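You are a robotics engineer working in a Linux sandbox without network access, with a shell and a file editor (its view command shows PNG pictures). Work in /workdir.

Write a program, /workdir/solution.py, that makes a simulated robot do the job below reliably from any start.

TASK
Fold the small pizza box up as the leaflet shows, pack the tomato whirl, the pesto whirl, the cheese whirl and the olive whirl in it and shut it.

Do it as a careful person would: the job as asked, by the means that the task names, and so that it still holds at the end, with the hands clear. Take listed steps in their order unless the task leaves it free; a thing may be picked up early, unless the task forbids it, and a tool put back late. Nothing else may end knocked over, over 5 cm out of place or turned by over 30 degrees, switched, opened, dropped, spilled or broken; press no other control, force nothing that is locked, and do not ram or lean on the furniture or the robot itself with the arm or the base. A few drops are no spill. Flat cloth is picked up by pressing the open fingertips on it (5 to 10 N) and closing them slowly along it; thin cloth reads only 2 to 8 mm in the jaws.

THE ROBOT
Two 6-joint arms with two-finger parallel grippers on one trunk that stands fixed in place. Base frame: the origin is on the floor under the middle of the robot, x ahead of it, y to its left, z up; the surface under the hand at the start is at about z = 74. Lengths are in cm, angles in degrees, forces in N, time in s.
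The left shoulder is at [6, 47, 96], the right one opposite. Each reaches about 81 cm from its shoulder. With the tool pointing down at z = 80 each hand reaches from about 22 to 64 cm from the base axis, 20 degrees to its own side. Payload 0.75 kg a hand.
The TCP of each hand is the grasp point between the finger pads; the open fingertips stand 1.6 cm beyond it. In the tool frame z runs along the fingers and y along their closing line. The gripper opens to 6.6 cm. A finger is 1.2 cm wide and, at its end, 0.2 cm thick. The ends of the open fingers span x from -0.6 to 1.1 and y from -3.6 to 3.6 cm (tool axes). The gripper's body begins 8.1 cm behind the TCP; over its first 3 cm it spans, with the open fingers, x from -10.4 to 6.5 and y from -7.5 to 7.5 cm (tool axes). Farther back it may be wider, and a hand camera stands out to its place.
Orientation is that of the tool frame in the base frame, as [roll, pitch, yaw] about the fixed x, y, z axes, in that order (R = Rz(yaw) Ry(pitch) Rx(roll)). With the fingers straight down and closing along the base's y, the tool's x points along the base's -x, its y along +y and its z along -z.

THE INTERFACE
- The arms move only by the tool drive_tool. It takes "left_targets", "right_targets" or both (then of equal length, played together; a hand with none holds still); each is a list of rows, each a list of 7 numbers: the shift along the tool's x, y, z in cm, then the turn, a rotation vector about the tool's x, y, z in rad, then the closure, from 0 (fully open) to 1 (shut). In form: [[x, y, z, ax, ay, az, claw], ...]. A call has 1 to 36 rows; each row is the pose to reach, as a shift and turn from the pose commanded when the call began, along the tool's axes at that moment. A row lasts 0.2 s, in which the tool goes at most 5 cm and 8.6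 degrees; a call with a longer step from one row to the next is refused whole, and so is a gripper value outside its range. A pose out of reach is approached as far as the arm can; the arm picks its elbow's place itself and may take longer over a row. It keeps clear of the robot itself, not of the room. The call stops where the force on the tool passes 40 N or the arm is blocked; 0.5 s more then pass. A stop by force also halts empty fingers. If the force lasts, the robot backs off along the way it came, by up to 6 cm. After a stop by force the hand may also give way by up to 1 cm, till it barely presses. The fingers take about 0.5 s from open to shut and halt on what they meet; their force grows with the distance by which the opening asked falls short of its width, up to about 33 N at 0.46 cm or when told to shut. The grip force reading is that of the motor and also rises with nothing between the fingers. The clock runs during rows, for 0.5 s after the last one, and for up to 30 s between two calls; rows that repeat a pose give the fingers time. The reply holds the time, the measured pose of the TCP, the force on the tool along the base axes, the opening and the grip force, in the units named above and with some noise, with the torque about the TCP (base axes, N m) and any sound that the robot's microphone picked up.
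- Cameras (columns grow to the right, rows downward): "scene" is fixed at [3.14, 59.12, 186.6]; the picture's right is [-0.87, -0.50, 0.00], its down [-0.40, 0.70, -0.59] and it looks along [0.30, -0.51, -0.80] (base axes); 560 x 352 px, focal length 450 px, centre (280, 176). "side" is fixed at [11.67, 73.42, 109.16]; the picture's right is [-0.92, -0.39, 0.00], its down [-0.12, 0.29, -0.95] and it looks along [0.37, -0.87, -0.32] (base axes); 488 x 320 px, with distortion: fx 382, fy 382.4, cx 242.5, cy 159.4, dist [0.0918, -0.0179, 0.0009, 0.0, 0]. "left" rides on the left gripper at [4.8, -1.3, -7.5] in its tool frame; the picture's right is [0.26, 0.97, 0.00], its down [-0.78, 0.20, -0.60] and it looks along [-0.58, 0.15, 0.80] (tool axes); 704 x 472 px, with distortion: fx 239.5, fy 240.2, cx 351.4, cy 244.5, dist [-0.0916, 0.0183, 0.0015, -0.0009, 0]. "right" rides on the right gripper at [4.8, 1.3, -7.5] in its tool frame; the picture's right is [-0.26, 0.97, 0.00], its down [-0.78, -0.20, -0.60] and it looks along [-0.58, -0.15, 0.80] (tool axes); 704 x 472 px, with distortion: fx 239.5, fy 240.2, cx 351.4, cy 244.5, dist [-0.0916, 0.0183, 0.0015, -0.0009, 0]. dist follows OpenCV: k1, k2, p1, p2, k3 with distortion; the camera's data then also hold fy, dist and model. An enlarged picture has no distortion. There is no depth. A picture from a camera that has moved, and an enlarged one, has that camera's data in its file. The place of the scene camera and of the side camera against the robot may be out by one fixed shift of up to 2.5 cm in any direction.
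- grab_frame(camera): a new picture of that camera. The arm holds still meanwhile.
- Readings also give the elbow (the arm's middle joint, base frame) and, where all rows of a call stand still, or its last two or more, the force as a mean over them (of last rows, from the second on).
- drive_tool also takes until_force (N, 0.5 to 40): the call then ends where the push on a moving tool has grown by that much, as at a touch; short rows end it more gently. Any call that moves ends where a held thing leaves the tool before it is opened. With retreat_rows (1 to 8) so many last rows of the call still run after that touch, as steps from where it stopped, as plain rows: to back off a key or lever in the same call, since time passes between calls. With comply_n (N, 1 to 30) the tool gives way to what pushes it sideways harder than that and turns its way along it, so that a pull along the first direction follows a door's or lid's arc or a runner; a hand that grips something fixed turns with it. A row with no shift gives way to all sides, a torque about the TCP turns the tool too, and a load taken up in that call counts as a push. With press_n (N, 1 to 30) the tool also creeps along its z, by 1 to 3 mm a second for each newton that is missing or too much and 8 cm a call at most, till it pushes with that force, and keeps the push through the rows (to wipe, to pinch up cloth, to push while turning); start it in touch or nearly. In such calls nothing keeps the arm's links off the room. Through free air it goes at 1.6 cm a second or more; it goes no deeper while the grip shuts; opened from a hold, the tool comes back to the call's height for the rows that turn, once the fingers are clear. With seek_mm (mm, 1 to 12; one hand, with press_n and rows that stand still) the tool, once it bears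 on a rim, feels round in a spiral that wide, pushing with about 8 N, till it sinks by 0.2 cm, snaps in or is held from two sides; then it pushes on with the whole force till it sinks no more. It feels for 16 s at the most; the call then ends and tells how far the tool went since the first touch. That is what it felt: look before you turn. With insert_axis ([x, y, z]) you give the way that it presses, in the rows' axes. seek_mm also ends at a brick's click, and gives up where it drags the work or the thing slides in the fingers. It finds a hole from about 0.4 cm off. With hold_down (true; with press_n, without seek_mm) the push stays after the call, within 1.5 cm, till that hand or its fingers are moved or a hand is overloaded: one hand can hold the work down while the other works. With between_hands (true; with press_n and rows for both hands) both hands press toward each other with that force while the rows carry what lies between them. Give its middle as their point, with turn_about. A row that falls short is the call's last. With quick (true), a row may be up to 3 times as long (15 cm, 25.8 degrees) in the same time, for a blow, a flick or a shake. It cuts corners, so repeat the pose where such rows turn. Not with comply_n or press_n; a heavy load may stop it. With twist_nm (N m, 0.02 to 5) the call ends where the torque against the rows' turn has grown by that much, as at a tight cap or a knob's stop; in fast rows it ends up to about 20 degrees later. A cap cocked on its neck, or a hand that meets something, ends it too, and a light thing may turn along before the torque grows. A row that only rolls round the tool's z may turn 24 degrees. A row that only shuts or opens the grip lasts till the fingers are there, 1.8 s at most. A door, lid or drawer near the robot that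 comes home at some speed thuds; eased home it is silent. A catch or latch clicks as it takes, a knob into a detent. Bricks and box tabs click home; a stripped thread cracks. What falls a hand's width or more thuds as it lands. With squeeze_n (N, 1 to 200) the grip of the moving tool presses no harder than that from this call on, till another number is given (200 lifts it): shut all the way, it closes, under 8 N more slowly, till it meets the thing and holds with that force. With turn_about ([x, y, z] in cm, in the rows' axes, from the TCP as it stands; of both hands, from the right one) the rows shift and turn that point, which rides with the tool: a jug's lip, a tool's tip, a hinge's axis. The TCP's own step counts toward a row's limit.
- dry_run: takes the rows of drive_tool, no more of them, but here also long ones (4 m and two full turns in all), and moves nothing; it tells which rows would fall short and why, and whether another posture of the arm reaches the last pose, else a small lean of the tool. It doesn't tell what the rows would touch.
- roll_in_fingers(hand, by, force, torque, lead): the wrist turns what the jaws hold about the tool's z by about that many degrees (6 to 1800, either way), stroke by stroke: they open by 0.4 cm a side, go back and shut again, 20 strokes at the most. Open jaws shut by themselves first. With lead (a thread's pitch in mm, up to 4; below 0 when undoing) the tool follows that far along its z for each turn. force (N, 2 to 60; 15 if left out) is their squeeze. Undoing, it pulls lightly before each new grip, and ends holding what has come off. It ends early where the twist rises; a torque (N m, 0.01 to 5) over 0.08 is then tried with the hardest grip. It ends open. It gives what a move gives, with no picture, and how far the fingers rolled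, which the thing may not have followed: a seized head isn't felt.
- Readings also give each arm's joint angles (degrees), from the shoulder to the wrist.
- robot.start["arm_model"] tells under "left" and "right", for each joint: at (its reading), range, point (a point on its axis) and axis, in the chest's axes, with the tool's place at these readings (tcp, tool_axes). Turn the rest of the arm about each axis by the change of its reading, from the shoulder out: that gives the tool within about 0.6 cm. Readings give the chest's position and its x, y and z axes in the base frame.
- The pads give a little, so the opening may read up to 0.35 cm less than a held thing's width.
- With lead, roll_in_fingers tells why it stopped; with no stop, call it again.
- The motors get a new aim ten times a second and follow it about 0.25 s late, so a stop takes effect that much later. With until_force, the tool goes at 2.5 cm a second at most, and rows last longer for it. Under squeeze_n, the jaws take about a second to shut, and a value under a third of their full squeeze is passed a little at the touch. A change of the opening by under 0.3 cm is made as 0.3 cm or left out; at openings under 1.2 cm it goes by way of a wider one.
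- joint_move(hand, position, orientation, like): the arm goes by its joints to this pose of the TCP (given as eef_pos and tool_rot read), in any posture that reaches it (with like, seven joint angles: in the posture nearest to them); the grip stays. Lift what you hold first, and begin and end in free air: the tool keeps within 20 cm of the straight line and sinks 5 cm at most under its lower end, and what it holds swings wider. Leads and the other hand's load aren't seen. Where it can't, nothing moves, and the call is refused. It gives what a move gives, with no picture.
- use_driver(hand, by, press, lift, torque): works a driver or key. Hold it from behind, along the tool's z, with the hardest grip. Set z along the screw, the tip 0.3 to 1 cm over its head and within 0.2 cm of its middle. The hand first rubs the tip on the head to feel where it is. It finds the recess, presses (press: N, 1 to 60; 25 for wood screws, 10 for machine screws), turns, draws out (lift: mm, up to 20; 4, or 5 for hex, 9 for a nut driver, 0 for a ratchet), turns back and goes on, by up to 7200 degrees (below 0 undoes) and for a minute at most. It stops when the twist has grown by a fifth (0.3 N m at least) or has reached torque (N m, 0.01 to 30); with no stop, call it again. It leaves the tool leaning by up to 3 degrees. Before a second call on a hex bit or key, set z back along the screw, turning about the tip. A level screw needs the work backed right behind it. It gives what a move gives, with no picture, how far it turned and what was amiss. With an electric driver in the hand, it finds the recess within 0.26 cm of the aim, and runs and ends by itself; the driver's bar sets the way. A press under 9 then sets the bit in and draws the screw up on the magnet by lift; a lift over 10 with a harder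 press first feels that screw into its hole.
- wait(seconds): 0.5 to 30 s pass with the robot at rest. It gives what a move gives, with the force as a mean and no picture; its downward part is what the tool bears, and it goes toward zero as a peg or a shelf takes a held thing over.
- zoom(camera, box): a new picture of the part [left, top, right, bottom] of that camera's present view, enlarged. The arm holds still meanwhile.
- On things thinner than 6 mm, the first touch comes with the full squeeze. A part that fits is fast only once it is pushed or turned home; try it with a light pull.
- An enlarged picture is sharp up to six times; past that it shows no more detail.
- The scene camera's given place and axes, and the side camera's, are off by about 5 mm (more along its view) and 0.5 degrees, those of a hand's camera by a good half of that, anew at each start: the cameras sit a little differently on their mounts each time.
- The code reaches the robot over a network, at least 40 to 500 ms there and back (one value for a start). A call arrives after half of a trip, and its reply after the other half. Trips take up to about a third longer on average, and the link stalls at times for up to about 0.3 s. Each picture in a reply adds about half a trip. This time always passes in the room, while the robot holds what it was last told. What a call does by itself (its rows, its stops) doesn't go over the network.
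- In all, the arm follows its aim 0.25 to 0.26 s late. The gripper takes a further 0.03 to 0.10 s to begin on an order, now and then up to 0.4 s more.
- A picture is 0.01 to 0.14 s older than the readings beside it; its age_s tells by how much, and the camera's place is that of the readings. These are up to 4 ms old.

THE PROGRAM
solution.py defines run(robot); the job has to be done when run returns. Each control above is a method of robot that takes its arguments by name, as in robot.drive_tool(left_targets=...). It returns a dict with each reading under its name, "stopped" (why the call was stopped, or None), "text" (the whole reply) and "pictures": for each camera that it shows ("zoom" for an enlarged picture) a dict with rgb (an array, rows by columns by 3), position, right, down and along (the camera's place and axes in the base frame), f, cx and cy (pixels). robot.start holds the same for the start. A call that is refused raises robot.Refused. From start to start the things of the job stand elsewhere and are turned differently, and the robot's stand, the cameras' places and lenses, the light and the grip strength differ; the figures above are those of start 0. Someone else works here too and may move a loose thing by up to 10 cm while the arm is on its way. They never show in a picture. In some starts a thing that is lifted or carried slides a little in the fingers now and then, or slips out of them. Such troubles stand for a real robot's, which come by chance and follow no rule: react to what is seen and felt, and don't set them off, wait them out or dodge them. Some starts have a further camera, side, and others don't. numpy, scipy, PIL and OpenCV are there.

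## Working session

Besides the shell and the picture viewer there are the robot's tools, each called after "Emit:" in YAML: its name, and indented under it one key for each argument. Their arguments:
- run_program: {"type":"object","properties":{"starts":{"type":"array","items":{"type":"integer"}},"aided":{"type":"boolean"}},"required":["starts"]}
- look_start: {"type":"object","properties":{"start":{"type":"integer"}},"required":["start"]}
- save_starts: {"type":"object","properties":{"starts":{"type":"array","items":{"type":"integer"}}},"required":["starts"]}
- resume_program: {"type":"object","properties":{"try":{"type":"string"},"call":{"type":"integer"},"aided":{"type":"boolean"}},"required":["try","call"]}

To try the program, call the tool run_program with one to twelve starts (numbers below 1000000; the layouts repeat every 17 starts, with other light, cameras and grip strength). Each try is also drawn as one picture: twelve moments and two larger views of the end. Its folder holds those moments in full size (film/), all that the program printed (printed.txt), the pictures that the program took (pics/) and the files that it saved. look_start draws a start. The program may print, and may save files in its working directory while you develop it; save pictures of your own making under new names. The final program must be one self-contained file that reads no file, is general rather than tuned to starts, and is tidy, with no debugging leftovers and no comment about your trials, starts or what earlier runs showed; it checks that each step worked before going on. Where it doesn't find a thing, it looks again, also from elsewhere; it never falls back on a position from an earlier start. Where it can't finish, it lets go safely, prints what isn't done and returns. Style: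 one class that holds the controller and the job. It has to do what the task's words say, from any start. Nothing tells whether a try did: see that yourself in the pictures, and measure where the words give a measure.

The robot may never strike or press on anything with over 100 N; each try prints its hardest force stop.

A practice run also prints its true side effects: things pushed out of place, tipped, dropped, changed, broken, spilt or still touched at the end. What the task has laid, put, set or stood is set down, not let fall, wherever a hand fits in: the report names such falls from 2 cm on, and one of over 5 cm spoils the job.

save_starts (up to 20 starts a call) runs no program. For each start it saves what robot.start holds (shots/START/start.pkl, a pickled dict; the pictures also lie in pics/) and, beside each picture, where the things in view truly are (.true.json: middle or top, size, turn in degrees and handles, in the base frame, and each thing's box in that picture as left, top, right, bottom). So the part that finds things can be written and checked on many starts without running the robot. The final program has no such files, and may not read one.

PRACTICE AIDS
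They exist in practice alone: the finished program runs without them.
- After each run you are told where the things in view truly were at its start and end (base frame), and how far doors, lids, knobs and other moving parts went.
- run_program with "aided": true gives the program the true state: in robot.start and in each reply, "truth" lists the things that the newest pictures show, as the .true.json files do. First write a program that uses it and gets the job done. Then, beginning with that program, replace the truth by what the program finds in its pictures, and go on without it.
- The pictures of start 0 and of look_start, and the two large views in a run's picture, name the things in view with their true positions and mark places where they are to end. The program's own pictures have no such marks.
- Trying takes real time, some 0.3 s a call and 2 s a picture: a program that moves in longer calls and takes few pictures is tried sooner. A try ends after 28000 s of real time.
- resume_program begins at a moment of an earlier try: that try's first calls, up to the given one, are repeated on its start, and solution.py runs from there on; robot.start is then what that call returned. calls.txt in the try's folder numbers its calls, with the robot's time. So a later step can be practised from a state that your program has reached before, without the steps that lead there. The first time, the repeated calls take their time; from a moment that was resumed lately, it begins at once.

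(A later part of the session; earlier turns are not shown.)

```bash
cd /workdir && cat p0_head.py p1_arm.py p2_box.py
```

```text
"""Fold the small pizza box as its leaflet shows, pack the four whirls in it and shut it.

Lengths are in cm, angles in degrees and forces in N. The box frame has its origin under the
middle of the base, x toward the right side wall, y toward the lid and z up.
"""
import re
from contextlib import suppress
from types import SimpleNamespace

import cv2
import numpy as np
from scipy.spatial import ConvexHull
from scipy.spatial.transform import Rotation

HANDS = ("left", "right")
UP = np.array([0.0, 0.0, 1.0])
DOWN = np.diag([-1.0, 1.0, -1.0])

# The gripper and the arm.
OPEN, HAND, REACH = 6.6, 21.6, 58.5
PARKING = {"left": (34, 36, 96), "right": (32, -28, 98)}
TIP = np.array([0.3, 0.0, 1.6])
FINGER = np.array([[1.56, 1.37, -1.4], [0.99, -0.02, 1.6], [-0.01, -0.03, 1.6], [-1.04, 0.23, -1.4]])
BODY = np.array([[0, 7.5, -8.1], [0, -7.5, -8.1], [6.5, 0, -7], [-10.4, 0, -8.1], [-6, 0, -8.1], [0, 0, -8.1]])
JOINTS = [0, 1, 3, 4, 5, 6]
STICTION = np.array([0.16, 1.08, 0.5, 0.18, 0.28, 0.2])
WEIGHT, WEIGHT_BEHIND = 9.5, 18.4
STIFFNESS = np.array([230.0, 205.0, 300.0, 36.0, 108.0, 36.0])

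# The blank: name, parent, a point of the crease, the way out from it, and the right half's outline.
CARD = 0.3
SPINE = [
    ("base", None, (0, 0), (0, 1), [(8.15, -8.65), (8.15, 8.65)]),
    ("front", "base", (0, -8.65), (0, -1), [(8.3, -8.65), (8.3, -13.75)]),
    ("top", "front", (0, -13.75), (0, -1), [(7.9, -13.75), (7.9, -14.5)]),
    ("inner", "top", (0, -14.5), (0, -1),
     [(7.9, -14.5), (7.6, -19.5), (6.2, -19.5), (6.1, -19.8), (2.9, -19.8), (2.8, -19.5)]),
    ("back", "base", (0, 8.65), (0, 1), [(8.15, 8.65), (8.15, 13.75)]),
    ("lid", "back", (0, 13.75), (0, 1), [(7.7, 13.75), (7.7, 14.35), (7.7, 29.3), (7.7, 30.05)]),
    ("flap", "lid", (0, 30.05), (0, 1), [(7.15, 30.05), (6.05, 34.35)]),
]
PAIRS = [
    ("side", "base", (8.15, 0), (1, 0), [(8.15, -8.33), (13.25, -8.33), (13.25, 8.33), (8.15, 8.33)]),
    ("front ear", "side", (10.8, -8.33), (0, -1),
     [(8.44, -8.33), (13.1, -8.33), (13.1, -12.4), (12.1, -14.35), (8.44, -14.35)]),
    ("back ear", "side", (10.8, 8.33), (0, 1),
     [(8.44, 8.33), (13.1, 8.33), (13.1, 12.15), (12.1, 14.15), (8.44, 14.15)]),
    ("wing", "lid", (7.7, 22), (1, 0),
     [(7.7, 14.35), (8.7, 14.6), (9.6, 15.35), (10.8, 16.8), (12, 19.1), (12, 27.75), (7.7, 29.3)]),
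]
SLOT = [(2.65, -8.33), (6.35, -8.33), (6.35, -7.87), (2.65, -7.87)]
SIDES = {"right": 1, "left": -1}

# The strip that becomes the front wall, and its shapes: flat, curled, raised, half up, sprung open and rolled in.
STRIP = ("front", "top", "inner")
SHAPES = [(0, 0, 0), (0, 1, 13), (15, 2, 15), (30, 4, 18), (42, 4, 18), (51, 42, 64), (90, 85, 95)]

# The whirls, the height at which the tray bears them, their places in the box and the way in.
WHIRL_RADIUS, WHIRL_HEIGHT, TRAY = 2.6, 2.2, 0.4
PLACES = [(2.3, 2.5), (-3.9, 2.5), (2.3, -3.7), (-3.9, -3.7)]
ENTRY = -135

# What is estimated: each arm's joint offsets, the box's place and turn, and the angle of each crease.
OFFSETS = {"left": slice(0, 6), "right": slice(6, 12)}
PLACE, TURN, FOLDS = slice(12, 15), slice(15, 18), slice(18, 33)


class Stuck(Exception):
    """A step could not be done."""


class PizzaBoxJob:
    def __init__(self, robot):
        self.robot = robot
        self.reading = robot.start
        self.table, self.tray, self.clicks = None, None, 0
        self.random = np.random.default_rng(0)
        self.state = np.zeros(FOLDS.stop)
        self.state[PLACE], self.state[TURN] = (40, 10, 74), (0, 0, 180)
        self.spread = np.diag(np.r_[[1.5, 1.5, 1.5, 2.5, 3, 3.5] * 2, 30, 30, 0.3, 0.1, 0.1, 90, [0.2] * 15] ** 2)
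        self.build_blank()
        self.arms = {hand: self.build_arm(hand) for hand in HANDS}
        for hand in HANDS:
            self.resume(hand)

    # ------------------------------------------------------------------ geometry

    @staticmethod
    def rot(axis, degrees=1.0):
        return cv2.Rodrigues(np.radians(np.asarray(axis, float) * degrees))[0]

    @staticmethod
    def rotvec(matrix):
        return Rotation.from_matrix(matrix).as_rotvec(degrees=True)

    @staticmethod
    def unit(vector):
        return vector / (np.linalg.norm(vector, axis=-1, keepdims=True) + 1e-9)

    @staticmethod
    def wrap(degrees):
        return (degrees + 180) % 360 - 180

    def pointing(self, yaw, lean=0.0, toward=0.0):
        """Fingers down and turned by yaw, then leant so that the tips point toward an azimuth."""
        return self.rot(self.rot(UP, toward) @ [0, -1, 0], lean) @ self.rot(UP, yaw) @ DOWN

    # ------------------------------------------------------------------ the arms

    def build_arm(self, hand):
        model = self.reading["arm_model"][hand]
        chest, axes = np.array(self.reading["chest position"]), np.array(self.reading["chest axes"])
        return SimpleNamespace(
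            zero=np.array(model["at"])[JOINTS],
            limits=np.array(model["range"])[JOINTS].T,
            points=np.array(model["point"])[JOINTS] @ axes + chest,
            axes=self.unit(np.array(model["axis"])[JOINTS] @ axes),
            tcp=np.array(model["tcp"]) @ axes + chest,
            frame=Rotation.from_matrix((np.array(model["tool_axes"]) @ axes).T).as_matrix(),
            gap=OPEN, mount=np.zeros(6), cast=None, held=None)

    def joints(self, hand):
        return np.array(self.reading[hand + "_joint angles"], float)[JOINTS]

    def forward(self, hand, joints):
        """The fingertips' middle, the tool's axes, and each joint's point and axis."""
        arm = self.arms[hand]
        turn, shift, points, axes = np.eye(3), np.zeros(3), [], []
        for point, axis, angle in zip(arm.points, arm.axes, joints - arm.zero):
            points.append(turn @ point + shift)
            axes.append(turn @ axis)
            turn = turn @ self.rot(axis, angle)
            shift = points[-1] - turn @ point
        frame = turn @ arm.frame
        return turn @ arm.tcp + shift + frame @ TIP, frame, np.array(points), np.array(axes)

    def eased(self, hand, tip, frame):
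        """The tool's axes, leant about the fingertips as far as it takes to keep the wrist in reach."""
        line = tip - self.arms[hand].points[1]
        length = np.linalg.norm(line)
        most = np.arccos(np.clip((length ** 2 + HAND ** 2 - REACH ** 2) / (2 * length * HAND), -1, 1))
        lean = np.degrees(np.arccos(frame[:, 2] @ line / length) - most)
        return self.rot(self.unit(np.cross(frame[:, 2], line)), max(lean, 0)) @ frame

    def inverse(self, hand, tip, frame, seed, margin=0.0):
        """The joint readings at which the hand truly has this pose, and by how much they miss it."""
        low, high = self.arms[hand].limits
        offsets, joints, frame = self.state[OFFSETS[hand]], np.array(seed, float), self.eased(hand, tip, frame)
        for _ in range(40):
            at, axes_now, points, axes = self.forward(hand, joints + offsets)
            error = np.r_[tip - at, 0.35 * self.rotvec(frame @ axes_now.T)]
            if np.abs(error).max() < 2e-3:
                break
            slope = np.c_[np.radians(np.cross(axes, at - points)), 0.35 * axes].T
            step = slope.T @ np.linalg.solve(slope @ slope.T + 1e-4 * np.eye(6), error)
            joints = np.clip(joints + step * min(1, 17 / np.abs(step).max()), low + margin, high - margin)
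        return joints, np.linalg.norm(error)

    def posture(self, hand, goal):
        """Joint angles for a pose, found afresh, and by how much they miss it."""
        arm = self.arms[hand]
        seed = np.array([0.0, 20, 70, 0, 85, 0])
        bearing = [np.degrees(np.arctan2(*(point - arm.points[0])[1::-1]))
                   for point in (self.forward(hand, seed)[0], goal.tip - HAND * goal.frame[:, 2])]
        seed[0] = np.sign(arm.axes[0, 2]) * self.wrap(bearing[1] - bearing[0])
        return min((self.inverse(hand, goal.tip, goal.frame, seed + [0, 0, 0, 0, 0, roll], 3) for roll in (0, 110, -110)),
                   key=lambda found: round(found[1], 1))

    def strain(self, hand, goals):
        """How awkward a path is: the worst miss, and else how near the wrist comes to the end of its roll."""
        joints, worst = self.posture(hand, goals[0])[0], 0
        for goal in goals:
            joints, miss = self.inverse(hand, goal.tip, goal.frame, joints, 3)
            worst = max(worst, 100 * miss + abs(joints[5]))
        return worst

    def pose(self, hand):
        """Where the fingertips' middle and the tool's axes truly are."""
        return self.forward(hand, self.joints(hand) + self.state[OFFSETS[hand]])[:2]

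    def opening(self, hand):
        return self.reading[hand + "_opening"]

    @staticmethod
    def goal(tip=None, frame=None, gap=None, push=(0, 0, 0), finger=0.0, rest=0):
        """A pose and opening to reach, the force to exert there at this place along the jaws, and rows to stay."""
        return SimpleNamespace(tip=tip, frame=frame, gap=gap, push=np.array(push, float), finger=finger, rest=rest)

    def lead(self, hand, joints, wrench=np.zeros(6)):
        """How far the soft joints must be told ahead to bear the hand and exert this force and torque."""
        tip, frame, points, axes = self.forward(hand, joints + self.state[OFFSETS[hand]])
        wrench = wrench + WEIGHT * np.r_[UP, np.cross(UP, WEIGHT_BEHIND * frame[:, 2])]
        return np.degrees(np.c_[np.cross(axes, tip - points), axes] @ wrench / 100 / STIFFNESS)

    def resume(self, hand):
        """Take up an arm that has been told to stay where it is."""
        arm = self.arms[hand]
        arm.aim, arm.sense, arm.load, arm.gain = self.joints(hand), np.zeros(6), np.zeros(6), 0.8
        tip, frame = self.forward(hand, arm.aim + 0.75 * self.lead(hand, arm.aim))[:2]
        arm.sent = tip - frame @ TIP, frame

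    def recover(self, hand):
        """A stop of one hand leaves both told to stay where they are: give the other its push again."""
        other = HANDS[hand == "left"]
        push = self.arms[other].load[:3]
        self.resume(hand)
        self.resume(other)
        if push.any():
            self.move(other, self.goal(push=push))

    def plan(self, hand, goals, step, turn, hold):
        """Rows of joint angles, with the lead that the soft and sticky joints need to get there."""
        arm = self.arms[hand]
        offsets = self.state[OFFSETS[hand]]
        joints, sense, load, gap = arm.aim, arm.sense, arm.load, arm.gap
        tip, frame = self.forward(hand, joints + offsets)[:2]
        rows, before = [], joints + self.lead(hand, joints, load)
        for goal in goals:
            end_tip = tip if goal.tip is None else np.array(goal.tip, float)
            end_frame = frame if goal.frame is None else goal.frame
            end_gap = gap if goal.gap is None else goal.gap
            swing = self.rotvec(end_frame @ frame.T)
            end_load = np.r_[goal.push, np.cross(end_frame[:, 1] * goal.finger, goal.push)]
            count = int(np.ceil(max(1, np.linalg.norm(end_tip - tip) / step, np.linalg.norm(swing) / turn,
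                                    np.linalg.norm(end_load[:3] - load[:3]) / 5)))
            for part in np.arange(1, count + 1) / count:
                at = tip + part * (end_tip - tip)
                wrench = load + part * (end_load - load)
                reached, miss = self.inverse(hand, at, self.rot(swing, part) @ frame, joints)
                if miss > 0.5:
                    raise Stuck(f"the {hand} hand can't reach {np.round(at, 1)}")
                lead = self.lead(hand, reached, wrench)
                sense = np.clip(sense + (reached + lead - before) / 0.15, -1, 1)
                joints, before = reached, reached + lead
                rows.append(SimpleNamespace(aim=joints, sense=sense, load=wrench, gap=gap + part * (end_gap - gap),
                                            joints=before + STICTION * sense))
            rows += rows[-1:] * goal.rest
            tip, frame, gap, load = end_tip, end_frame, end_gap, end_load
        rows += rows[-1:] * max(hold, int(gap != arm.gap))
        gaps = [arm.gap] + [row.gap for row in rows]
        return [SimpleNamespace(**{**vars(row), "gap": late}) for row, late in zip(rows, gaps)]

    def steps(self, hand, rows):
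        """The tool poses to command for these rows, none too far from the one before."""
        queue, (last_tcp, last_frame) = [], self.arms[hand].sent
        for row in rows:
            tip, frame = self.forward(hand, row.joints)[:2]
            shift, swing = tip - frame @ TIP - last_tcp, self.rotvec(frame @ last_frame.T)
            count = int(np.ceil(max(1, np.linalg.norm(shift) / 4.8, np.linalg.norm(swing) / 8.3)))
            for part in np.arange(1, count + 1) / count:
                queue.append((last_tcp + part * shift, self.rot(swing, part) @ last_frame, row))
            last_tcp, last_frame = queue[-1][:2]
        return queue

    def move(self, hand, *goals, step=2.5, turn=6.0, hold=0, carrying=False, **options):
        """Go through the goals. False if the hand was stopped on the way or lost what it was carrying."""
        arm = self.arms[hand]
        queue = self.steps(hand, self.plan(hand, goals, step, turn, hold))
        while queue:
            chunk, (origin, axes) = queue[:36], arm.sent
            rows = [np.r_[(tcp - origin) @ axes, np.radians(self.rotvec(axes.T @ frame)),
                          np.clip(1 - row.gap / OPEN, 0, 1)].tolist() for tcp, frame, row in chunk]
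            self.reading = self.robot.drive_tool(**{hand + "_targets": rows}, **options)
            stopped = self.reading["stopped"]
            self.clicks += self.reading["text"].count("click")
            number = re.search(r"row (\d+)", stopped or "")
            done = min(int(number.group(1)), len(chunk)) if number else len(chunk)
            (tcp, frame, row), queue = chunk[done - 1], queue[done:]
            arm.sent, arm.aim, arm.sense, arm.load, arm.gap = (tcp, frame), row.aim, row.sense, row.load, row.gap
            if stopped:
                self.recover(hand)
                if carrying or "left the tool" not in stopped:
                    return False
                queue = self.steps(hand, [row] + [entry[2] for entry in queue])
        return "out of reach" not in self.reading["text"]

    def go(self, hand, *goals, **options):
        if not self.move(hand, *goals, **options):
            raise Stuck(f"the {hand} hand was stopped")

    def settle(self, hand, goal, within=0.2):
        """Reach a pose in free air exactly, and learn what pose the arm was truly told."""
        arm, goals = self.arms[hand], []
        change = self.posture(hand, goal)[0] - arm.aim
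        start, count = self.pose(hand)[0], int(abs(change[5]) / 60)
        for part in np.arange(1, count + 1) / (count + 1):
            midway = self.forward(hand, arm.aim + part * change + self.state[OFFSETS[hand]])[1]
            goals.append(self.goal(start + part * (goal.tip - start), midway))
        for _ in range(3):
            self.go(hand, *goals, self.goal(goal.tip, goal.frame, goal.gap), turn=8)
            goals = []
            (aimed, aimed_frame), (now, now_frame) = (self.forward(hand, q)[:2] for q in (arm.aim, self.joints(hand)))
            miss, arm.aim = np.linalg.norm(now - aimed), self.joints(hand)
            if miss > 3:
                raise Stuck(f"the {hand} hand is held back")
            tcp, sent = arm.sent
            turned = self.rot(self.rotvec(now_frame @ aimed_frame.T), arm.gain) @ sent
            arm.sent = tcp + (sent - turned) @ TIP + arm.gain * (now - aimed), turned
            arm.gain = max(0.7 * arm.gain, 0.4)
            if miss < within:
                break

    def travel(self, hand, goal, within=0.6):
        """Go to a pose in free air, over whatever part of the box is in the way."""
        tip, card = self.pose(hand)[0], self.outline()
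        apart = np.linalg.norm((card[:, None] - np.linspace(tip, goal.tip, 12))[..., :2], axis=2).min(1)
        clear = (card[:, 2] + np.select([apart < 7, apart < 13], [2.5, -2.5], -99)).max()
        if np.linalg.norm(goal.tip - tip) > 4:
            if tip[2] < clear - 0.5:
                self.go(hand, self.goal(np.r_[tip[:2], clear]))
            if goal.tip[2] < clear - 0.5:
                self.settle(hand, self.goal(np.r_[goal.tip[:2], clear], goal.frame, goal.gap), 3)
        self.settle(hand, goal, within)

    def lift(self, hand, height=10):
        self.go(hand, self.goal(), self.goal(self.pose(hand)[0] + height * UP))

    def park(self, hand):
        place = np.array(PARKING[hand], float)
        if np.linalg.norm(self.pose(hand)[0] - place) > 3:
            self.travel(hand, self.goal(place, DOWN, OPEN), 3)

    def back_off(self, hand):
        """Open the jaws and draw the hand back and up."""
        tip, frame = self.pose(hand)
        self.arms[hand].gap = self.opening(hand)
        if tip[2] < self.outline()[:, 2].max() + 3:
            self.move(hand, self.goal(gap=min(self.opening(hand) + 2, OPEN), rest=3),
                      self.goal(tip + 5 * (UP - frame[:, 2])), step=1.5, squeeze_n=200)

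    # ------------------------------------------------------------------ the box

    def build_blank(self):
        """The panels, a map of which one covers each spot of the flat blank, and points along their edges."""
        panels = [(name, parent, crease, out, np.array(half + [(-x, y) for x, y in half[::-1]], float))
                  for name, parent, crease, out, half in SPINE]
        for side, sign in SIDES.items():
            flip = np.array([sign, 1.0])
            panels += [(f"{side} {name}", f"{side} side" if parent == "side" else parent, flip * crease, flip * out,
                        flip * outline) for name, parent, crease, out, outline in PAIRS]
        self.index = {panel[0]: i for i, panel in enumerate(panels)}
        self.parent = [self.index.get(panel[1], -1) for panel in panels]
        self.crease = np.array([[*panel[2], CARD / 2] for panel in panels])
        self.outward = np.array([[*panel[3], 0.0] for panel in panels])
        self.hinge = np.cross(self.outward, UP)
        self.carried = np.zeros((len(panels), len(panels)), bool)
        self.sheet = np.full((1200, 600), -1, np.int16)
        for i, panel in enumerate(panels):
            cv2.fillPoly(self.sheet, [np.round((panel[4] + [15, 22]) * 320).astype(np.int32)], i, shift=4)
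            if i:
                self.carried[i] = self.carried[self.parent[i]]
                self.carried[i, i] = True
        loops = [(i, panel[4], 1) for i, panel in enumerate(panels)]
        loops += [(0, np.array(SLOT) * [sign, 1], -1) for sign in SIDES.values()]
        rows = []
        for i, corners, solid in loops:
            following = np.roll(corners, -1, 0)
            way = solid * np.sign(np.sum(corners[:, 0] * following[:, 1] - corners[:, 1] * following[:, 0]))
            for start, end in zip(corners, following):
                length, along = np.linalg.norm(end - start), self.unit(end - start)
                out, count = way * np.array([along[1], -along[0]]), round(length / 0.7)
                for k in range(count):
                    point = start + (k + 0.5) / count * (end - start)
                    other = self.panel_at(point + 0.08 * out)
                    fold = -1 if other < 0 else other if self.parent[other] == i else i if self.parent[i] == other else -1
                    rows.append([i, fold, *point, 0, *along, 0, *out, 0, length / count])
        rows = np.array(rows)
        self.rim = SimpleNamespace(panel=rows[:, 0].astype(int), fold=rows[:, 1].astype(int), point=rows[:, 2:5],
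                                   along=rows[:, 5:8], out=rows[:, 8:11], length=rows[:, 11])

    def panel_at(self, flat):
        cell = np.clip(np.round((flat[..., :2] + [15, 22]) * 20), 0, [599, 1199]).astype(int)
        return self.sheet[cell[..., 1], cell[..., 0]]

    def panel_frames(self, state):
        """The turn and shift that take each panel from the flat blank to its place in the room."""
        roll, pitch, yaw = state[TURN]
        turns, shifts = [self.rot([roll, pitch, 0]) @ self.rot(UP, yaw)], [state[PLACE]]
        for i, angle in list(enumerate(state[FOLDS]))[1:]:
            parent = self.parent[i]
            turns.append(turns[parent] @ self.rot(self.hinge[i], angle))
            shifts.append(shifts[parent] + (turns[parent] - turns[i]) @ self.crease[i])
        return np.array(turns), np.array(shifts)

    def outline(self):
        """Points along the edges of all panels, in the room."""
        turns, shifts = self.panel_frames(self.state)
        return np.einsum("nij,nj->ni", turns[self.rim.panel], self.rim.point) + shifts[self.rim.panel]

    @property
    def yaw(self):
        return self.state[TURN][2]

    def way(self, x, y, z=0.0):
        """A direction of the box frame in the room."""
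        return self.rot(UP, self.yaw) @ [x, y, z]

    def spot(self, x, y, z=0.0):
        """A point of the box frame in the room."""
        return self.state[PLACE] + self.way(x, y, z)

    def in_box(self, point):
        """A point of the room in the box frame."""
        return (point - self.state[PLACE]) @ self.rot(UP, self.yaw)

    def placed(self, name, flat, angles=()):
        """Where a point of a panel is, and how the panel is turned, were these creases at these angles."""
        state = self.state.copy()
        for crease, angle in dict(angles).items():
            state[FOLDS.start + self.index[crease]] = angle
        turns, shifts = self.panel_frames(state)
        turn = turns[self.index[name]]
        return turn @ [*flat, CARD / 2] + shifts[self.index[name]], turn

    def angle(self, *names):
        return sum(self.state[FOLDS][self.index[name]] for name in names)

    def expect(self, name, angle, doubt):
        """Forget what was seen of a crease."""
        i = FOLDS.start + self.index[name]
        self.state[i] = angle
        self.spread[i], self.spread[:, i] = 0, 0
        self.spread[i, i] = doubt ** 2

    def disturb(self, shift=1.0, turn=4.0, folds=0.7):
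        """Allow for the box having been touched."""
        folds = folds * np.where(self.state[FOLDS][1:] > 5, 1, 0.2)
        self.spread += np.diag(np.r_[np.zeros(12), shift, shift, 0, 0, 0, turn, 0, folds] ** 2)
```

```bash
cd /workdir && cat p4_job.py | head -420
```

```text
    # ------------------------------------------------------------------ placing the box

    def facing(self, hand):
        """The azimuth from this hand's end of the box toward the other."""
        return self.yaw + (90 if hand == "left" else -90)

    def hover(self, hand, place, shapes=()):
        """Bring the hand over a pose that depends on the box, look, and correct till it is there."""
        for _ in range(4):
            self.travel(hand, place())
            self.look(hand, shapes)
            if np.linalg.norm(place().tip - self.pose(hand)[0]) < 1.5:
                return

    def carried_to(self, places, points):
        """Points that go with the box, were it at each of these places (x, y, yaw)."""
        x, y, z = self.in_box(np.array(points)).T
        moved = places[:, :1] + 1j * places[:, 1:2] + (x + 1j * y) * np.exp(1j * np.radians(places[:, 2:]))
        return np.stack(np.broadcast_arrays(moved.real, moved.imag, z + self.state[PLACE][2]), -1)

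    def slack(self, places, work):
        """For each place of the box, the least room that it and these poses of the hands have to spare."""
        card = self.carried_to(places, self.outline()[::12])
        borne = [self.spot(x, y) for x in (-6, 6) for y in (-6, 6)]
        margins = [60.5 - card[..., 0], np.linalg.norm(card - self.tray, axis=2) - 13]
        for hand, goals in work.items():
            tips = [goal.tip + sign * OPEN / 2 * goal.frame[:, 1] for goal in goals for sign in (1, -1)]
            wrists = self.carried_to(places, [goal.tip - HAND * goal.frame[:, 2] for goal in goals])
            reach = np.linalg.norm(wrists - self.arms[hand].points[1], axis=2)
            margins += [REACH - reach, reach - 28, self.carried_to(places, tips)[..., 0] - 23]
            borne += [goal.tip + goal.finger * goal.frame[:, 1] for goal in goals if goal.push.any()]
        beyond = self.carried_to(places, borne)[..., :2] @ self.table[:, :2].T + self.table[:, 2]
        return np.hstack(margins + [-1 - beyond.max(2)]).min(1)

    def walls(self):
        """The walls that stand, so that the box can be taken by them."""
        return [wall for wall in ("front", "right side", "left side") if self.angle(wall) > 60]

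    def arrange(self, home, **work):
        """Move the box, if need be, to where the hands can take up these poses; an idle hand is parked."""
        yaws = np.arange(156, 235, 6) if self.walls() else self.yaw
        grid = np.stack(np.meshgrid(np.arange(28, 49), np.arange(0, 27), yaws), -1).reshape(-1, 3)
        places = np.vstack([[*self.state[PLACE][:2], self.yaw], grid])
        scores = (np.minimum(self.slack(places, work), 2) - 0.1 * np.linalg.norm(places[:, :2] - home, axis=1)
                  - 0.06 * np.abs(self.wrap(places[:, 2] - 180)))
        if scores[0] < scores.max() - 1:
            self.park("right")
            self.bring(places[scores.argmax()])
        for hand in HANDS:
            if hand not in work:
                self.park(hand)

    def bring(self, place):
        """Slide the box to a place (x, y, yaw): by a wall if one stands, else under the fingertips."""
        ends = np.array([[*self.state[PLACE][:2], self.yaw], place])
        wall = max(self.walls(), default=None,
                   key=lambda wall: min(self.slack(ends, {"left": [self.on_wall(wall, 0)]}).sum(), 0) + (wall == "front"))
        for _ in range(2 if wall else 7):
            self.hover("left", lambda: self.on_wall(wall, OPEN, 12) if wall else self.on_base(8))
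            shift, turn = np.r_[place[:2] - self.state[PLACE][:2], 0], self.wrap(place[2] - self.yaw)
            if np.linalg.norm(shift) < 1.5 and (abs(turn) < 5 or not wall):
                return
            if wall:
                self.pull(wall, shift, turn)
            else:
                self.drag(shift * min(1.4, 8 / np.linalg.norm(shift)))
        self.look("left")

    def on_base(self, height, press=0.0):
        return self.goal(self.spot(0, 0, height), self.pointing(self.facing("left")), OPEN, -press * UP)

    def drag(self, shift):
        """Press the left fingertips on the base and slide it; it follows them only in part."""
        self.settle("left", self.on_base(1.2))
        self.go("left", self.on_base(CARD), self.on_base(CARD, 10), step=0.5)
        self.state[PLACE] += shift
        self.move("left", self.on_base(CARD, 10), step=0.7)
        self.lift("left", 8)
        self.state[PLACE] -= 0.35 * shift
        self.disturb(0.5 + 0.2 * np.linalg.norm(shift), 3)

    def on_wall(self, wall, gap, height=2.5):
        """The left hand's jaws round the finished front wall or a side wall."""
        if wall == "front":
            return self.goal(self.spot(0, -8.28, height), self.pointing(self.yaw + 180), gap)
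        out = SIDES[wall.split()[0]] * (8.15 + 3 / np.tan(np.radians(self.angle(wall))))
        return self.goal(self.spot(out, -2, height), self.pointing(self.facing("left")), gap)

    def pull(self, wall, shift, turn):
        """Take a wall in the left hand's jaws and slide the box by it."""
        self.settle("left", self.on_wall(wall, 3.5, 6.5))
        self.go("left", self.on_wall(wall, 3.5), step=1)
        self.go("left", self.goal(gap=0), hold=4, squeeze_n=10)
        goals = []
        for _ in range(6):
            self.state[PLACE] += shift / 6
            self.state[TURN] += turn / 6 * UP
            goals.append(self.on_wall(wall, 0))
        self.disturb(0.5 + 0.05 * np.linalg.norm(shift), 3 + 0.1 * abs(turn))
        self.go("left", *goals, step=1, turn=3, hold=2)
        self.go("left", self.on_wall(wall, 3.5), self.goal(rest=2), self.on_wall(wall, OPEN, 12), squeeze_n=200)

    def pinning(self, hand, y, height=CARD, press=0.0, rest=0):
        frame = self.pointing(self.yaw + 90, 30, self.facing(hand))
        return self.goal(self.spot(0, y, height), frame, OPEN, -press * UP, rest=rest)

    def pin(self, hand, y):
        """Hold the blank down on its middle line with the open fingertips."""
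        self.hover(hand, lambda: self.pinning(hand, y, 10))
        self.settle(hand, self.pinning(hand, y, 1.5))
        self.go(hand, self.pinning(hand, y, press=1, rest=2), self.pinning(hand, y, press=12), step=0.5)

    # ------------------------------------------------------------------ sides, wings and flap

    @staticmethod
    def job(hand, panel, at, outer, width=0.0):
        """A hand at work on a panel: the place on its crease, which finger is outside, and the panel's width."""
        return SimpleNamespace(hand=hand, panel=panel, at=at, outer=outer, width=width)

    def jaws(self, job, inside, roll, width, height=CARD, press=0.0, gap=None, rest=0):
        """The hand astride a crease: one fingertip this far inside it, and rolled about that tip."""
        inward = -self.way(*self.outward[self.index[job.panel]])
        toward = np.degrees(np.arctan2(inward[1], inward[0]))
        across = -inward * np.cos(np.radians(roll)) + UP * np.sin(np.radians(roll))
        tip = self.spot(*job.at, height) + inside * inward + width / 2 * across
        return self.goal(tip, self.pointing(toward + 90 * job.outer, -roll, toward), width if gap is None else gap,
                         -press * UP, -job.outer * width / 2 * (roll > -4), rest)

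    def span(self, job, inside, angle, roll):
        """The opening at which the outer finger touches the panel."""
        angle, roll, radius = np.radians(angle), np.radians(roll), np.linspace(0, job.width, 60)
        x = -radius * np.cos(angle) - CARD / 2 * np.sin(angle) - inside
        z = radius * np.sin(angle) - CARD / 2 * (1 + np.cos(angle))
        across, up = z * np.sin(roll) - x * np.cos(roll), x * np.sin(roll) + z * np.cos(roll)
        return across[up >= 0].max() if (up >= 0).any() else across[-1]

    def prise(self, job, most, press=15):
        """Raise a flat or low panel: pinch its edge against a fingertip on its neighbour and roll the hand."""
        hand, angle = job.hand, np.radians(self.angle(job.panel))
        edge, rise = job.width * np.cos(angle), max(job.width * np.sin(angle) - CARD / 2, 0)
        inside, flat = OPEN - edge, rise < 0.8
        if flat:
            above, skim = self.jaws(job, inside - 0.5, -7, OPEN, 1.8), self.random.uniform(0.97, 1.05)
            inside, roll, widest = inside + 0.4, 14, OPEN - 1.2
            landing = [self.jaws(job, inside - 0.9, -7, OPEN, skim, rest=1), self.jaws(job, inside, -7, OPEN, skim),
                       self.jaws(job, inside, -4.5, OPEN, 0.5, press)]
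            tilts = np.r_[np.linspace(-4.5, 1, 9), np.linspace(2, roll, 8)]
            pinch = [self.jaws(job, inside - shut / 4, tilt, OPEN - shut / 2, max(CARD, -0.115 * tilt), press,
                               OPEN - 1.2 * shut) for tilt, shut in zip(tilts, np.interp(tilts, (-5, 0), (0, 1)))]
        else:
            above, roll, widest = self.jaws(job, inside - 0.5, 0, OPEN, 1.6), 0, OPEN
            landing = [self.jaws(job, inside - 0.5, 0, OPEN, 0.6), self.jaws(job, inside, 0, OPEN, 0.6),
                       self.jaws(job, inside, 0, OPEN, press=1, rest=1), self.jaws(job, inside, 0, OPEN, press=press)]
            pinch = [self.jaws(job, inside, 0, OPEN, press=press, gap=OPEN - 2, rest=4)]
        self.settle(hand, above)
        held = self.move(hand, *landing, step=0.4, turn=2) and self.move(hand, *pinch, squeeze_n=9)
        width, reached = self.opening(hand), 0
        inside -= (OPEN - width) / 2
        reach = width - edge
        self.arms[hand].gap = min(width - 0.5, widest)
        for rolls in np.linspace(roll, most, 7)[1:].reshape(3, 2):
            if not held or (flat and self.opening(hand) < min(width - 0.45, widest + 0.1)):
                break
            goals = []
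            for roll in rolls:
                along = min(rise + reach * np.sin(np.radians(roll)), job.width)
                width = np.sqrt(job.width ** 2 - along ** 2) + reach * np.cos(np.radians(roll))
                goals.append(self.jaws(job, inside, roll, width, press=press, gap=min(width - 0.5, widest)))
            reached = roll + np.degrees(np.arcsin(along / job.width))
            held = self.move(hand, *goals, turn=3, carrying=True)
        self.let_go(job, inside, roll)
        return reached

    def bend(self, job, target, most):
        """Fold a steep panel over: one fingertip holds its neighbour down while the other closes on it."""
        hand, angle = job.hand, self.angle(job.panel)
        inside = min(OPEN - job.width * np.cos(np.radians(angle)) - 0.6, job.width + 0.3)
        self.settle(hand, self.jaws(job, inside, 0, OPEN, 1.5))
        self.go(hand, self.jaws(job, inside, 0, OPEN, press=1, rest=2), self.jaws(job, inside, 0, OPEN, press=12), step=0.5)
        for angles in np.linspace(angle, target, 16).reshape(4, 4):
            rolls = np.clip(0.8 * (angles - max(angle, 65)), 0, most)
            goals = [self.jaws(job, inside, roll, self.span(job, inside, bent, roll), press=np.interp(bent, (80, 130), (12, 18)))
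                     for bent, roll in zip(angles, rolls)]
            if not self.move(hand, *goals, turn=4, squeeze_n=200):
                break
        self.let_go(job, inside, rolls[-1])

    def let_go(self, job, inside, roll):
        """Open the jaws about the inner fingertip, so that the panel springs back freely, and lift the hand."""
        self.arms[job.hand].gap = self.opening(job.hand)
        for press in (10, 2, 0):
            if self.move(job.hand, self.jaws(job, inside, 0.6 * roll, OPEN, press=press),
                         self.jaws(job, inside, 0.3 * roll, OPEN, press=0.4 * press),
                         self.jaws(job, inside, 0.1 * roll, OPEN, 0.8), self.jaws(job, inside, 0, OPEN, 7),
                         step=1.5, turn=4, squeeze_n=200):
                return
        raise Stuck(f"the {job.hand} hand is caught")

    def fold_poses(self, *jobs):
        return [self.jaws(job, inside, roll, OPEN, press=roll > 0) for job in jobs
                for inside, roll in ((OPEN - job.width, -7), (OPEN - job.width, 44), (job.width, 20))]

    def fold(self, job, home, rest, target, most):
        """Crease a panel that lies beside a flat one, in stages, till it stays at about the angle of rest."""
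        bends = 0
        for _ in range(12):
            self.arrange(home, **{job.hand: self.fold_poses(job)})
            self.hover(job.hand, lambda: self.jaws(job, np.interp(self.angle(job.panel), (30, 70), (1.5, 6)), 0, OPEN, 9))
            angle = self.angle(job.panel)
            if angle >= rest + 5 - 5 * min(bends, 3):
                return
            if angle < 50:
                reached = self.prise(job, 41 if angle < 12 else 32 if angle < 22 else 46)
            else:
                reached = min(target, 135) if angle < 58 else target
                self.bend(job, reached, most)
                bends += reached == target
            self.expect(job.panel, (max(0.6 * reached - 8, angle) + angle) / 2, 15)
            self.disturb()
        raise Stuck(f"the {job.panel} doesn't stay up")

    def fold_sides(self):
        jobs = [self.job("left", f"{side} side", (8.15 * sign, -2), -sign, 5.1) for side, sign in SIDES.items()]
        self.arrange((40, 17), left=self.fold_poses(*jobs))
        here = np.array([[*self.state[PLACE][:2], self.yaw]])
        for job in sorted(jobs, key=lambda job: -min(self.slack(here, {"left": self.fold_poses(job)})[0], 1)):
            self.fold(job, (40, 17), 73, 146, 40)

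    def fold_wings(self):
        for side, sign in SIDES.items():
            self.fold(self.job("right", f"{side} wing", (7.7 * sign, 24), sign, 4.3), (38, 14), 86, 172, 30)

    def fold_flap(self):
        self.fold(self.job("right", "flap", (0, 30.05), -1, 4.3), (38, 14), 60, 135, 30)

    # ------------------------------------------------------------------ the ears

    def fork(self, side, end, flip, angle, gap, lift=0.0, wall=86):
        """The jaws round an ear from above, with the ear and its side wall at these angles."""
        name, y = f"{side} {end} ear", 12.6 if end == "back" else -12.6
        point = self.placed(name, (SIDES[side] * 10.6, y), {name: angle, f"{side} side": wall})[0]
        across = flip * self.placed(name, (0, 0), {name: angle, f"{side} side": 90})[1][:, 2]
        return self.goal(point + lift * UP, np.c_[np.cross(UP, across), across, -UP], gap)

    def fold_ear(self, side, end, target):
        """Take an ear between the left hand's fingers and turn it well past square."""
        name, rest = f"{side} {end} ear", 0.6 * (target - 12)
        flip = min((1, -1), key=lambda flip: self.strain(
            "left", [self.fork(side, end, flip, angle, 0) for angle in (0, 50, 100, 150)]))
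        self.expect(name, self.angle(name), 7)
        for _ in range(4):
            self.hover("left", lambda: self.fork(side, end, flip, self.angle(name), OPEN, 8))
            first, wall = self.angle(name), self.angle(f"{side} side")
            if first > 72:
                return
            self.settle("left", self.fork(side, end, flip, first, 4, 4.5, wall))
            self.go("left", self.fork(side, end, flip, first, 4, 0, wall), self.fork(side, end, flip, first, 0.6), step=1, hold=3)
            self.go("left", *[self.fork(side, end, flip, angle, 0.6) for angle in np.linspace(first, target, 18)], hold=2)
            self.go("left", *[self.fork(side, end, flip, angle, 0.6) for angle in np.linspace(target, rest, 8)],
                    self.fork(side, end, flip, rest, 2.5), self.goal(rest=2), self.fork(side, end, flip, rest, 2.5, 8))
            self.expect(name, rest - 6, 15)
            self.disturb(0.3, 1, 3)
        raise Stuck(f"the {name} doesn't stay in")

    def fold_ears(self, end):
        forks = [self.fork(side, end, 1, angle, 0) for side in SIDES for angle in (0, 70, 150)]
        self.arrange((38, 17), left=forks, right=[self.pinning("right", 24, press=1)])
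        self.pin("right", 24)
        for side in SIDES:
            self.fold_ear(side, end, 152 if end == "front" else 156)
        self.lift("right")

    def round_corner(self, side, angle, flip, height=3.2):
        """One fingertip outside the side wall and the other behind its back ear, with the ear at this angle."""
        sign, sine, cosine = SIDES[side], np.sin(np.radians(angle)), np.cos(np.radians(angle))
        room = np.interp(angle, (60, 80, 105, 170), (1.1, 1.0, 0.25, 0.15))
        anvil = self.spot(sign * (8.15 + room), np.interp(angle, (60, 150), (6.6, 4.2)), height)
        pusher = self.spot(sign * (8.15 - 4.1 * sine + room * cosine), 8.33 + 4.1 * cosine + room * sine, height)
        across = flip * self.unit(pusher - anvil)
        return self.goal((anvil + pusher) / 2, np.c_[np.cross(UP, across), across, -UP],
                         min(np.linalg.norm(pusher - anvil), OPEN))

    def square_ear(self, side):
        """Squeeze a back ear flat against its side wall, so that it stays square."""
        name = f"{side} back ear"
        for pinches in range(4):
            self.arrange((38, 18), left=[self.round_corner(side, angle, 1) for angle in (65, 170)])
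            flip = min((1, -1), key=lambda flip: self.strain("left", [self.round_corner(side, angle, flip) for angle in (65, 170)]))
            self.hover("left", lambda: self.round_corner(side, 62, flip, 12))
            if pinches and self.angle(name) > 90 - 4 * pinches:
                return
            first = np.clip(self.angle(name) - 15, 55, 70)
            self.settle("left", self.round_corner(side, first, flip, 6.5))
            self.go("left", self.round_corner(side, first, flip), step=1)
            goals = [self.round_corner(side, angle, flip) for angle in np.linspace(first, 178, 16)]
            self.move("left", *goals, hold=2)
            self.go("left", *goals[::-2], goals[0], self.round_corner(side, first, flip, 12))
            self.expect(name, 90, 8)
            self.disturb(2, 4)
        raise Stuck(f"the {name} doesn't stay square")

    def square_ears(self):
        for side in SIDES:
            self.square_ear(side)

    # ------------------------------------------------------------------ the front wall

    def outer_tip(self, inside, height, roll, width=OPEN, push=(0, 0), rest=0):
        """The left hand astride the front crease, placed by its outer fingertip, which pushes inward and down."""
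        goal = self.jaws(self.job("left", "front", (0, -8.65), 1), inside + width * np.cos(np.radians(roll)), roll, width,
                         height - width * np.sin(np.radians(roll)), rest=rest)
        goal.finger, goal.push = width / 2, self.way(0, push[0], -push[1])
        return goal

    def astride(self, inner, outer, press=0.0, rest=0):
        """The left hand with its two fingertips at these places, each given as (inside the front crease, height)."""
        inward, up = np.subtract(inner, outer)
        goal = self.outer_tip(*outer, -np.degrees(np.arctan2(up, inward)), np.hypot(inward, up), (0, press), rest)
        goal.finger = 0
        return goal

    def on_strip(self, reach, *angles):
        """A place on the outside of the inner wall, as (inside the front crease, height), at these angles."""
        point, turn = self.placed("inner", (0, -14.5 - reach), zip(STRIP, angles))
        return self.in_box(point - CARD / 2 * turn[:, 2])[1:] + [8.65, 0]

    def look_at_strip(self, shapes):
        self.hover("left", lambda: self.outer_tip(-7, 12, -25), shapes)

    def curl_strip(self):
        """Lift the flat strip's edge off the table with a fingertip that bears hard on it."""
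        self.settle("left", self.outer_tip(-11.7, 1.2, -6))
        self.go("left", self.outer_tip(-11.7, 0, -6, push=(0, 6), rest=1), self.outer_tip(-10.85, 0, -6, push=(14, 5), rest=1), step=0.4)
        goals = []
        for angle in np.radians(np.linspace(5, 46, 7)):
            slant = max(angle - 0.25, 0)
            goals.append(self.outer_tip(-5.5 - 5.35 * np.cos(angle), 5.35 * np.sin(angle), -6,
                                        push=(15 * np.cos(slant), 15 * np.sin(slant))))
        self.move("left", *goals, step=0.7)
        self.go("left", self.outer_tip(-11.7, 4.5, -6), self.outer_tip(-11.7, 8, -6))

    def raise_strip(self):
        """Take the strip's raised edge up on the outer finger's pad."""
        inside, height = self.on_strip(5)
        low = max(height - 1.5, 0.35 * height)
        self.settle("left", self.outer_tip(inside - 1.2, height + 1, -10))
        path = [(inside - 1.2, low), (inside + 0.9, low), (-9.3, 2), (-8.2, 4), (-6.5, 5.6), (-4.5, 6.8), (-2.5, 7.6),
                (-0.5, 7.8), (1, 7.5)]
        self.move("left", *[self.outer_tip(*point, -10) for point in path], step=0.6)
        self.go("left", self.outer_tip(-4, 9, -10), self.outer_tip(-8, 10, -10), self.outer_tip(-9, 14, -10))

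    def push_front(self):
        """Push the front wall upright once, so that it stays half raised."""
        def behind_wall(angle, clear=0.0):
            sine, cosine = np.sin(np.radians(angle)), np.cos(np.radians(angle))
            return self.outer_tip(-4 * cosine - CARD / 2 * sine - clear, 4 * sine, -25)

        first = self.angle("front")
        self.settle("left", self.outer_tip(*(self.on_strip(5) + [-2, 1]), -25))
        self.go("left", behind_wall(first, 2.5), step=1.5)
        self.move("left", *[behind_wall(angle) for angle in np.linspace(first, 92, 5)], step=0.6, hold=2)
        self.go("left", behind_wall(60), behind_wall(45, 1), self.outer_tip(-7, 12, -25), step=1.5)

    def stand_front(self):
        """Work the strip up off the table in stages while the right hand holds the base down."""
        poses = [self.outer_tip(-11.7, 0, -6), self.outer_tip(1, 7.5, -10), self.outer_tip(0, 4, -25)]
        self.arrange((38, 16), left=poses, right=[self.pinning("right", 4.5)])
        self.look_at_strip(SHAPES)
        self.pin("right", 4.5)
        curled = False
        for _ in range(10):
            if self.angle("front") > 34:
                return self.lift("right")
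            if self.angle("front") > 17:
                self.push_front()
            elif curled or self.on_strip(5)[1] > 1:
                self.raise_strip()
                curled = False
            else:
                self.curl_strip()
                curled = True
            self.disturb(0.3, 1, 2)
            self.look_at_strip(SHAPES[:5])
        raise Stuck("the front wall doesn't come up")

    def on_back_ears(self, height, gap, press=0.0):
        """The right hand leant far over, with the flanks of its fingers across both back ears."""
        frame = self.pointing(self.yaw - 90, 60, self.yaw - 90)
        along = 8.33 + 4.3 * np.cos(np.radians(self.angle("left back ear", "right back ear") / 2))
        return self.goal(self.spot(0, along, height) - frame @ [1.7, 0, -5.3], frame, gap, -press * UP)

    def hold_sides(self):
        """Keep both side walls upright, and the box in its place, by pressing the back ears down."""
        self.hover("right", lambda: self.on_back_ears(13, OPEN))
        self.settle("right", self.on_back_ears(7.2, OPEN))
        for height, gap, press in ((5.8, OPEN, 2), (5.7, OPEN, 10), (5.4, 5.6, 13), (5.1, 4.7, 15), (4.9, 4.0, 15)):
            self.go("right", self.on_back_ears(height, gap, press), step=0.4, hold=2)
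        for side in SIDES:
            self.expect(f"{side} side", 90, 3)
            self.expect(f"{side} front ear", self.angle(f"{side} front ear") + 5, 5)
        self.disturb(0.3, 1)

    def rolling(self, reach, front, top, inner, clear=0.0, press=0.0):
        """One fingertip on the outside of the inner wall and the other behind the front wall, at these angles."""
        upper = self.on_strip(reach, front, top, inner) - [clear, 0]
        height = min(3.6 * np.sin(np.radians(front)), upper[1])
        inside = min(-height / np.tan(np.radians(front)) - 0.2, upper[0] - 0.47 * (upper[1] - height))
        return self.astride(upper, (inside, height), press)

    def roll_strip(self):
        """Push the inner wall over with one finger, prop the front wall with the other, and pinch them together."""
        job, now = self.job("left", "front", (0, -8.65), 1), [self.angle(name) for name in STRIP]
        start = self.rolling(1.6, *now, 2)
        self.settle("left", self.goal(start.tip + 3 * UP, start.frame, start.gap))
        stages = ((1.6, (0, 0, 0), 0), (1.6, (55, 25, 25), 0), (1.5, (75, 35, 30), 0), (1.4, (88, 45, 30), 1),
                  (1.3, (90, 62, 35), 3), (1.3, (90, 80, 40), 5), (1.3, (90, 97, 45), 7), (2.4, (90, 94, 50), 4),
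                  (3.4, (90, 92, 54), 3))
        path = [self.rolling(reach, *np.maximum(angles, now), 0, press) for reach, angles, press in stages]
        self.go("left", start, *path[:5], step=0.6, turn=3)
        self.go("right", self.on_back_ears(5.15, 4.5, 10), step=0.4, hold=2)
```

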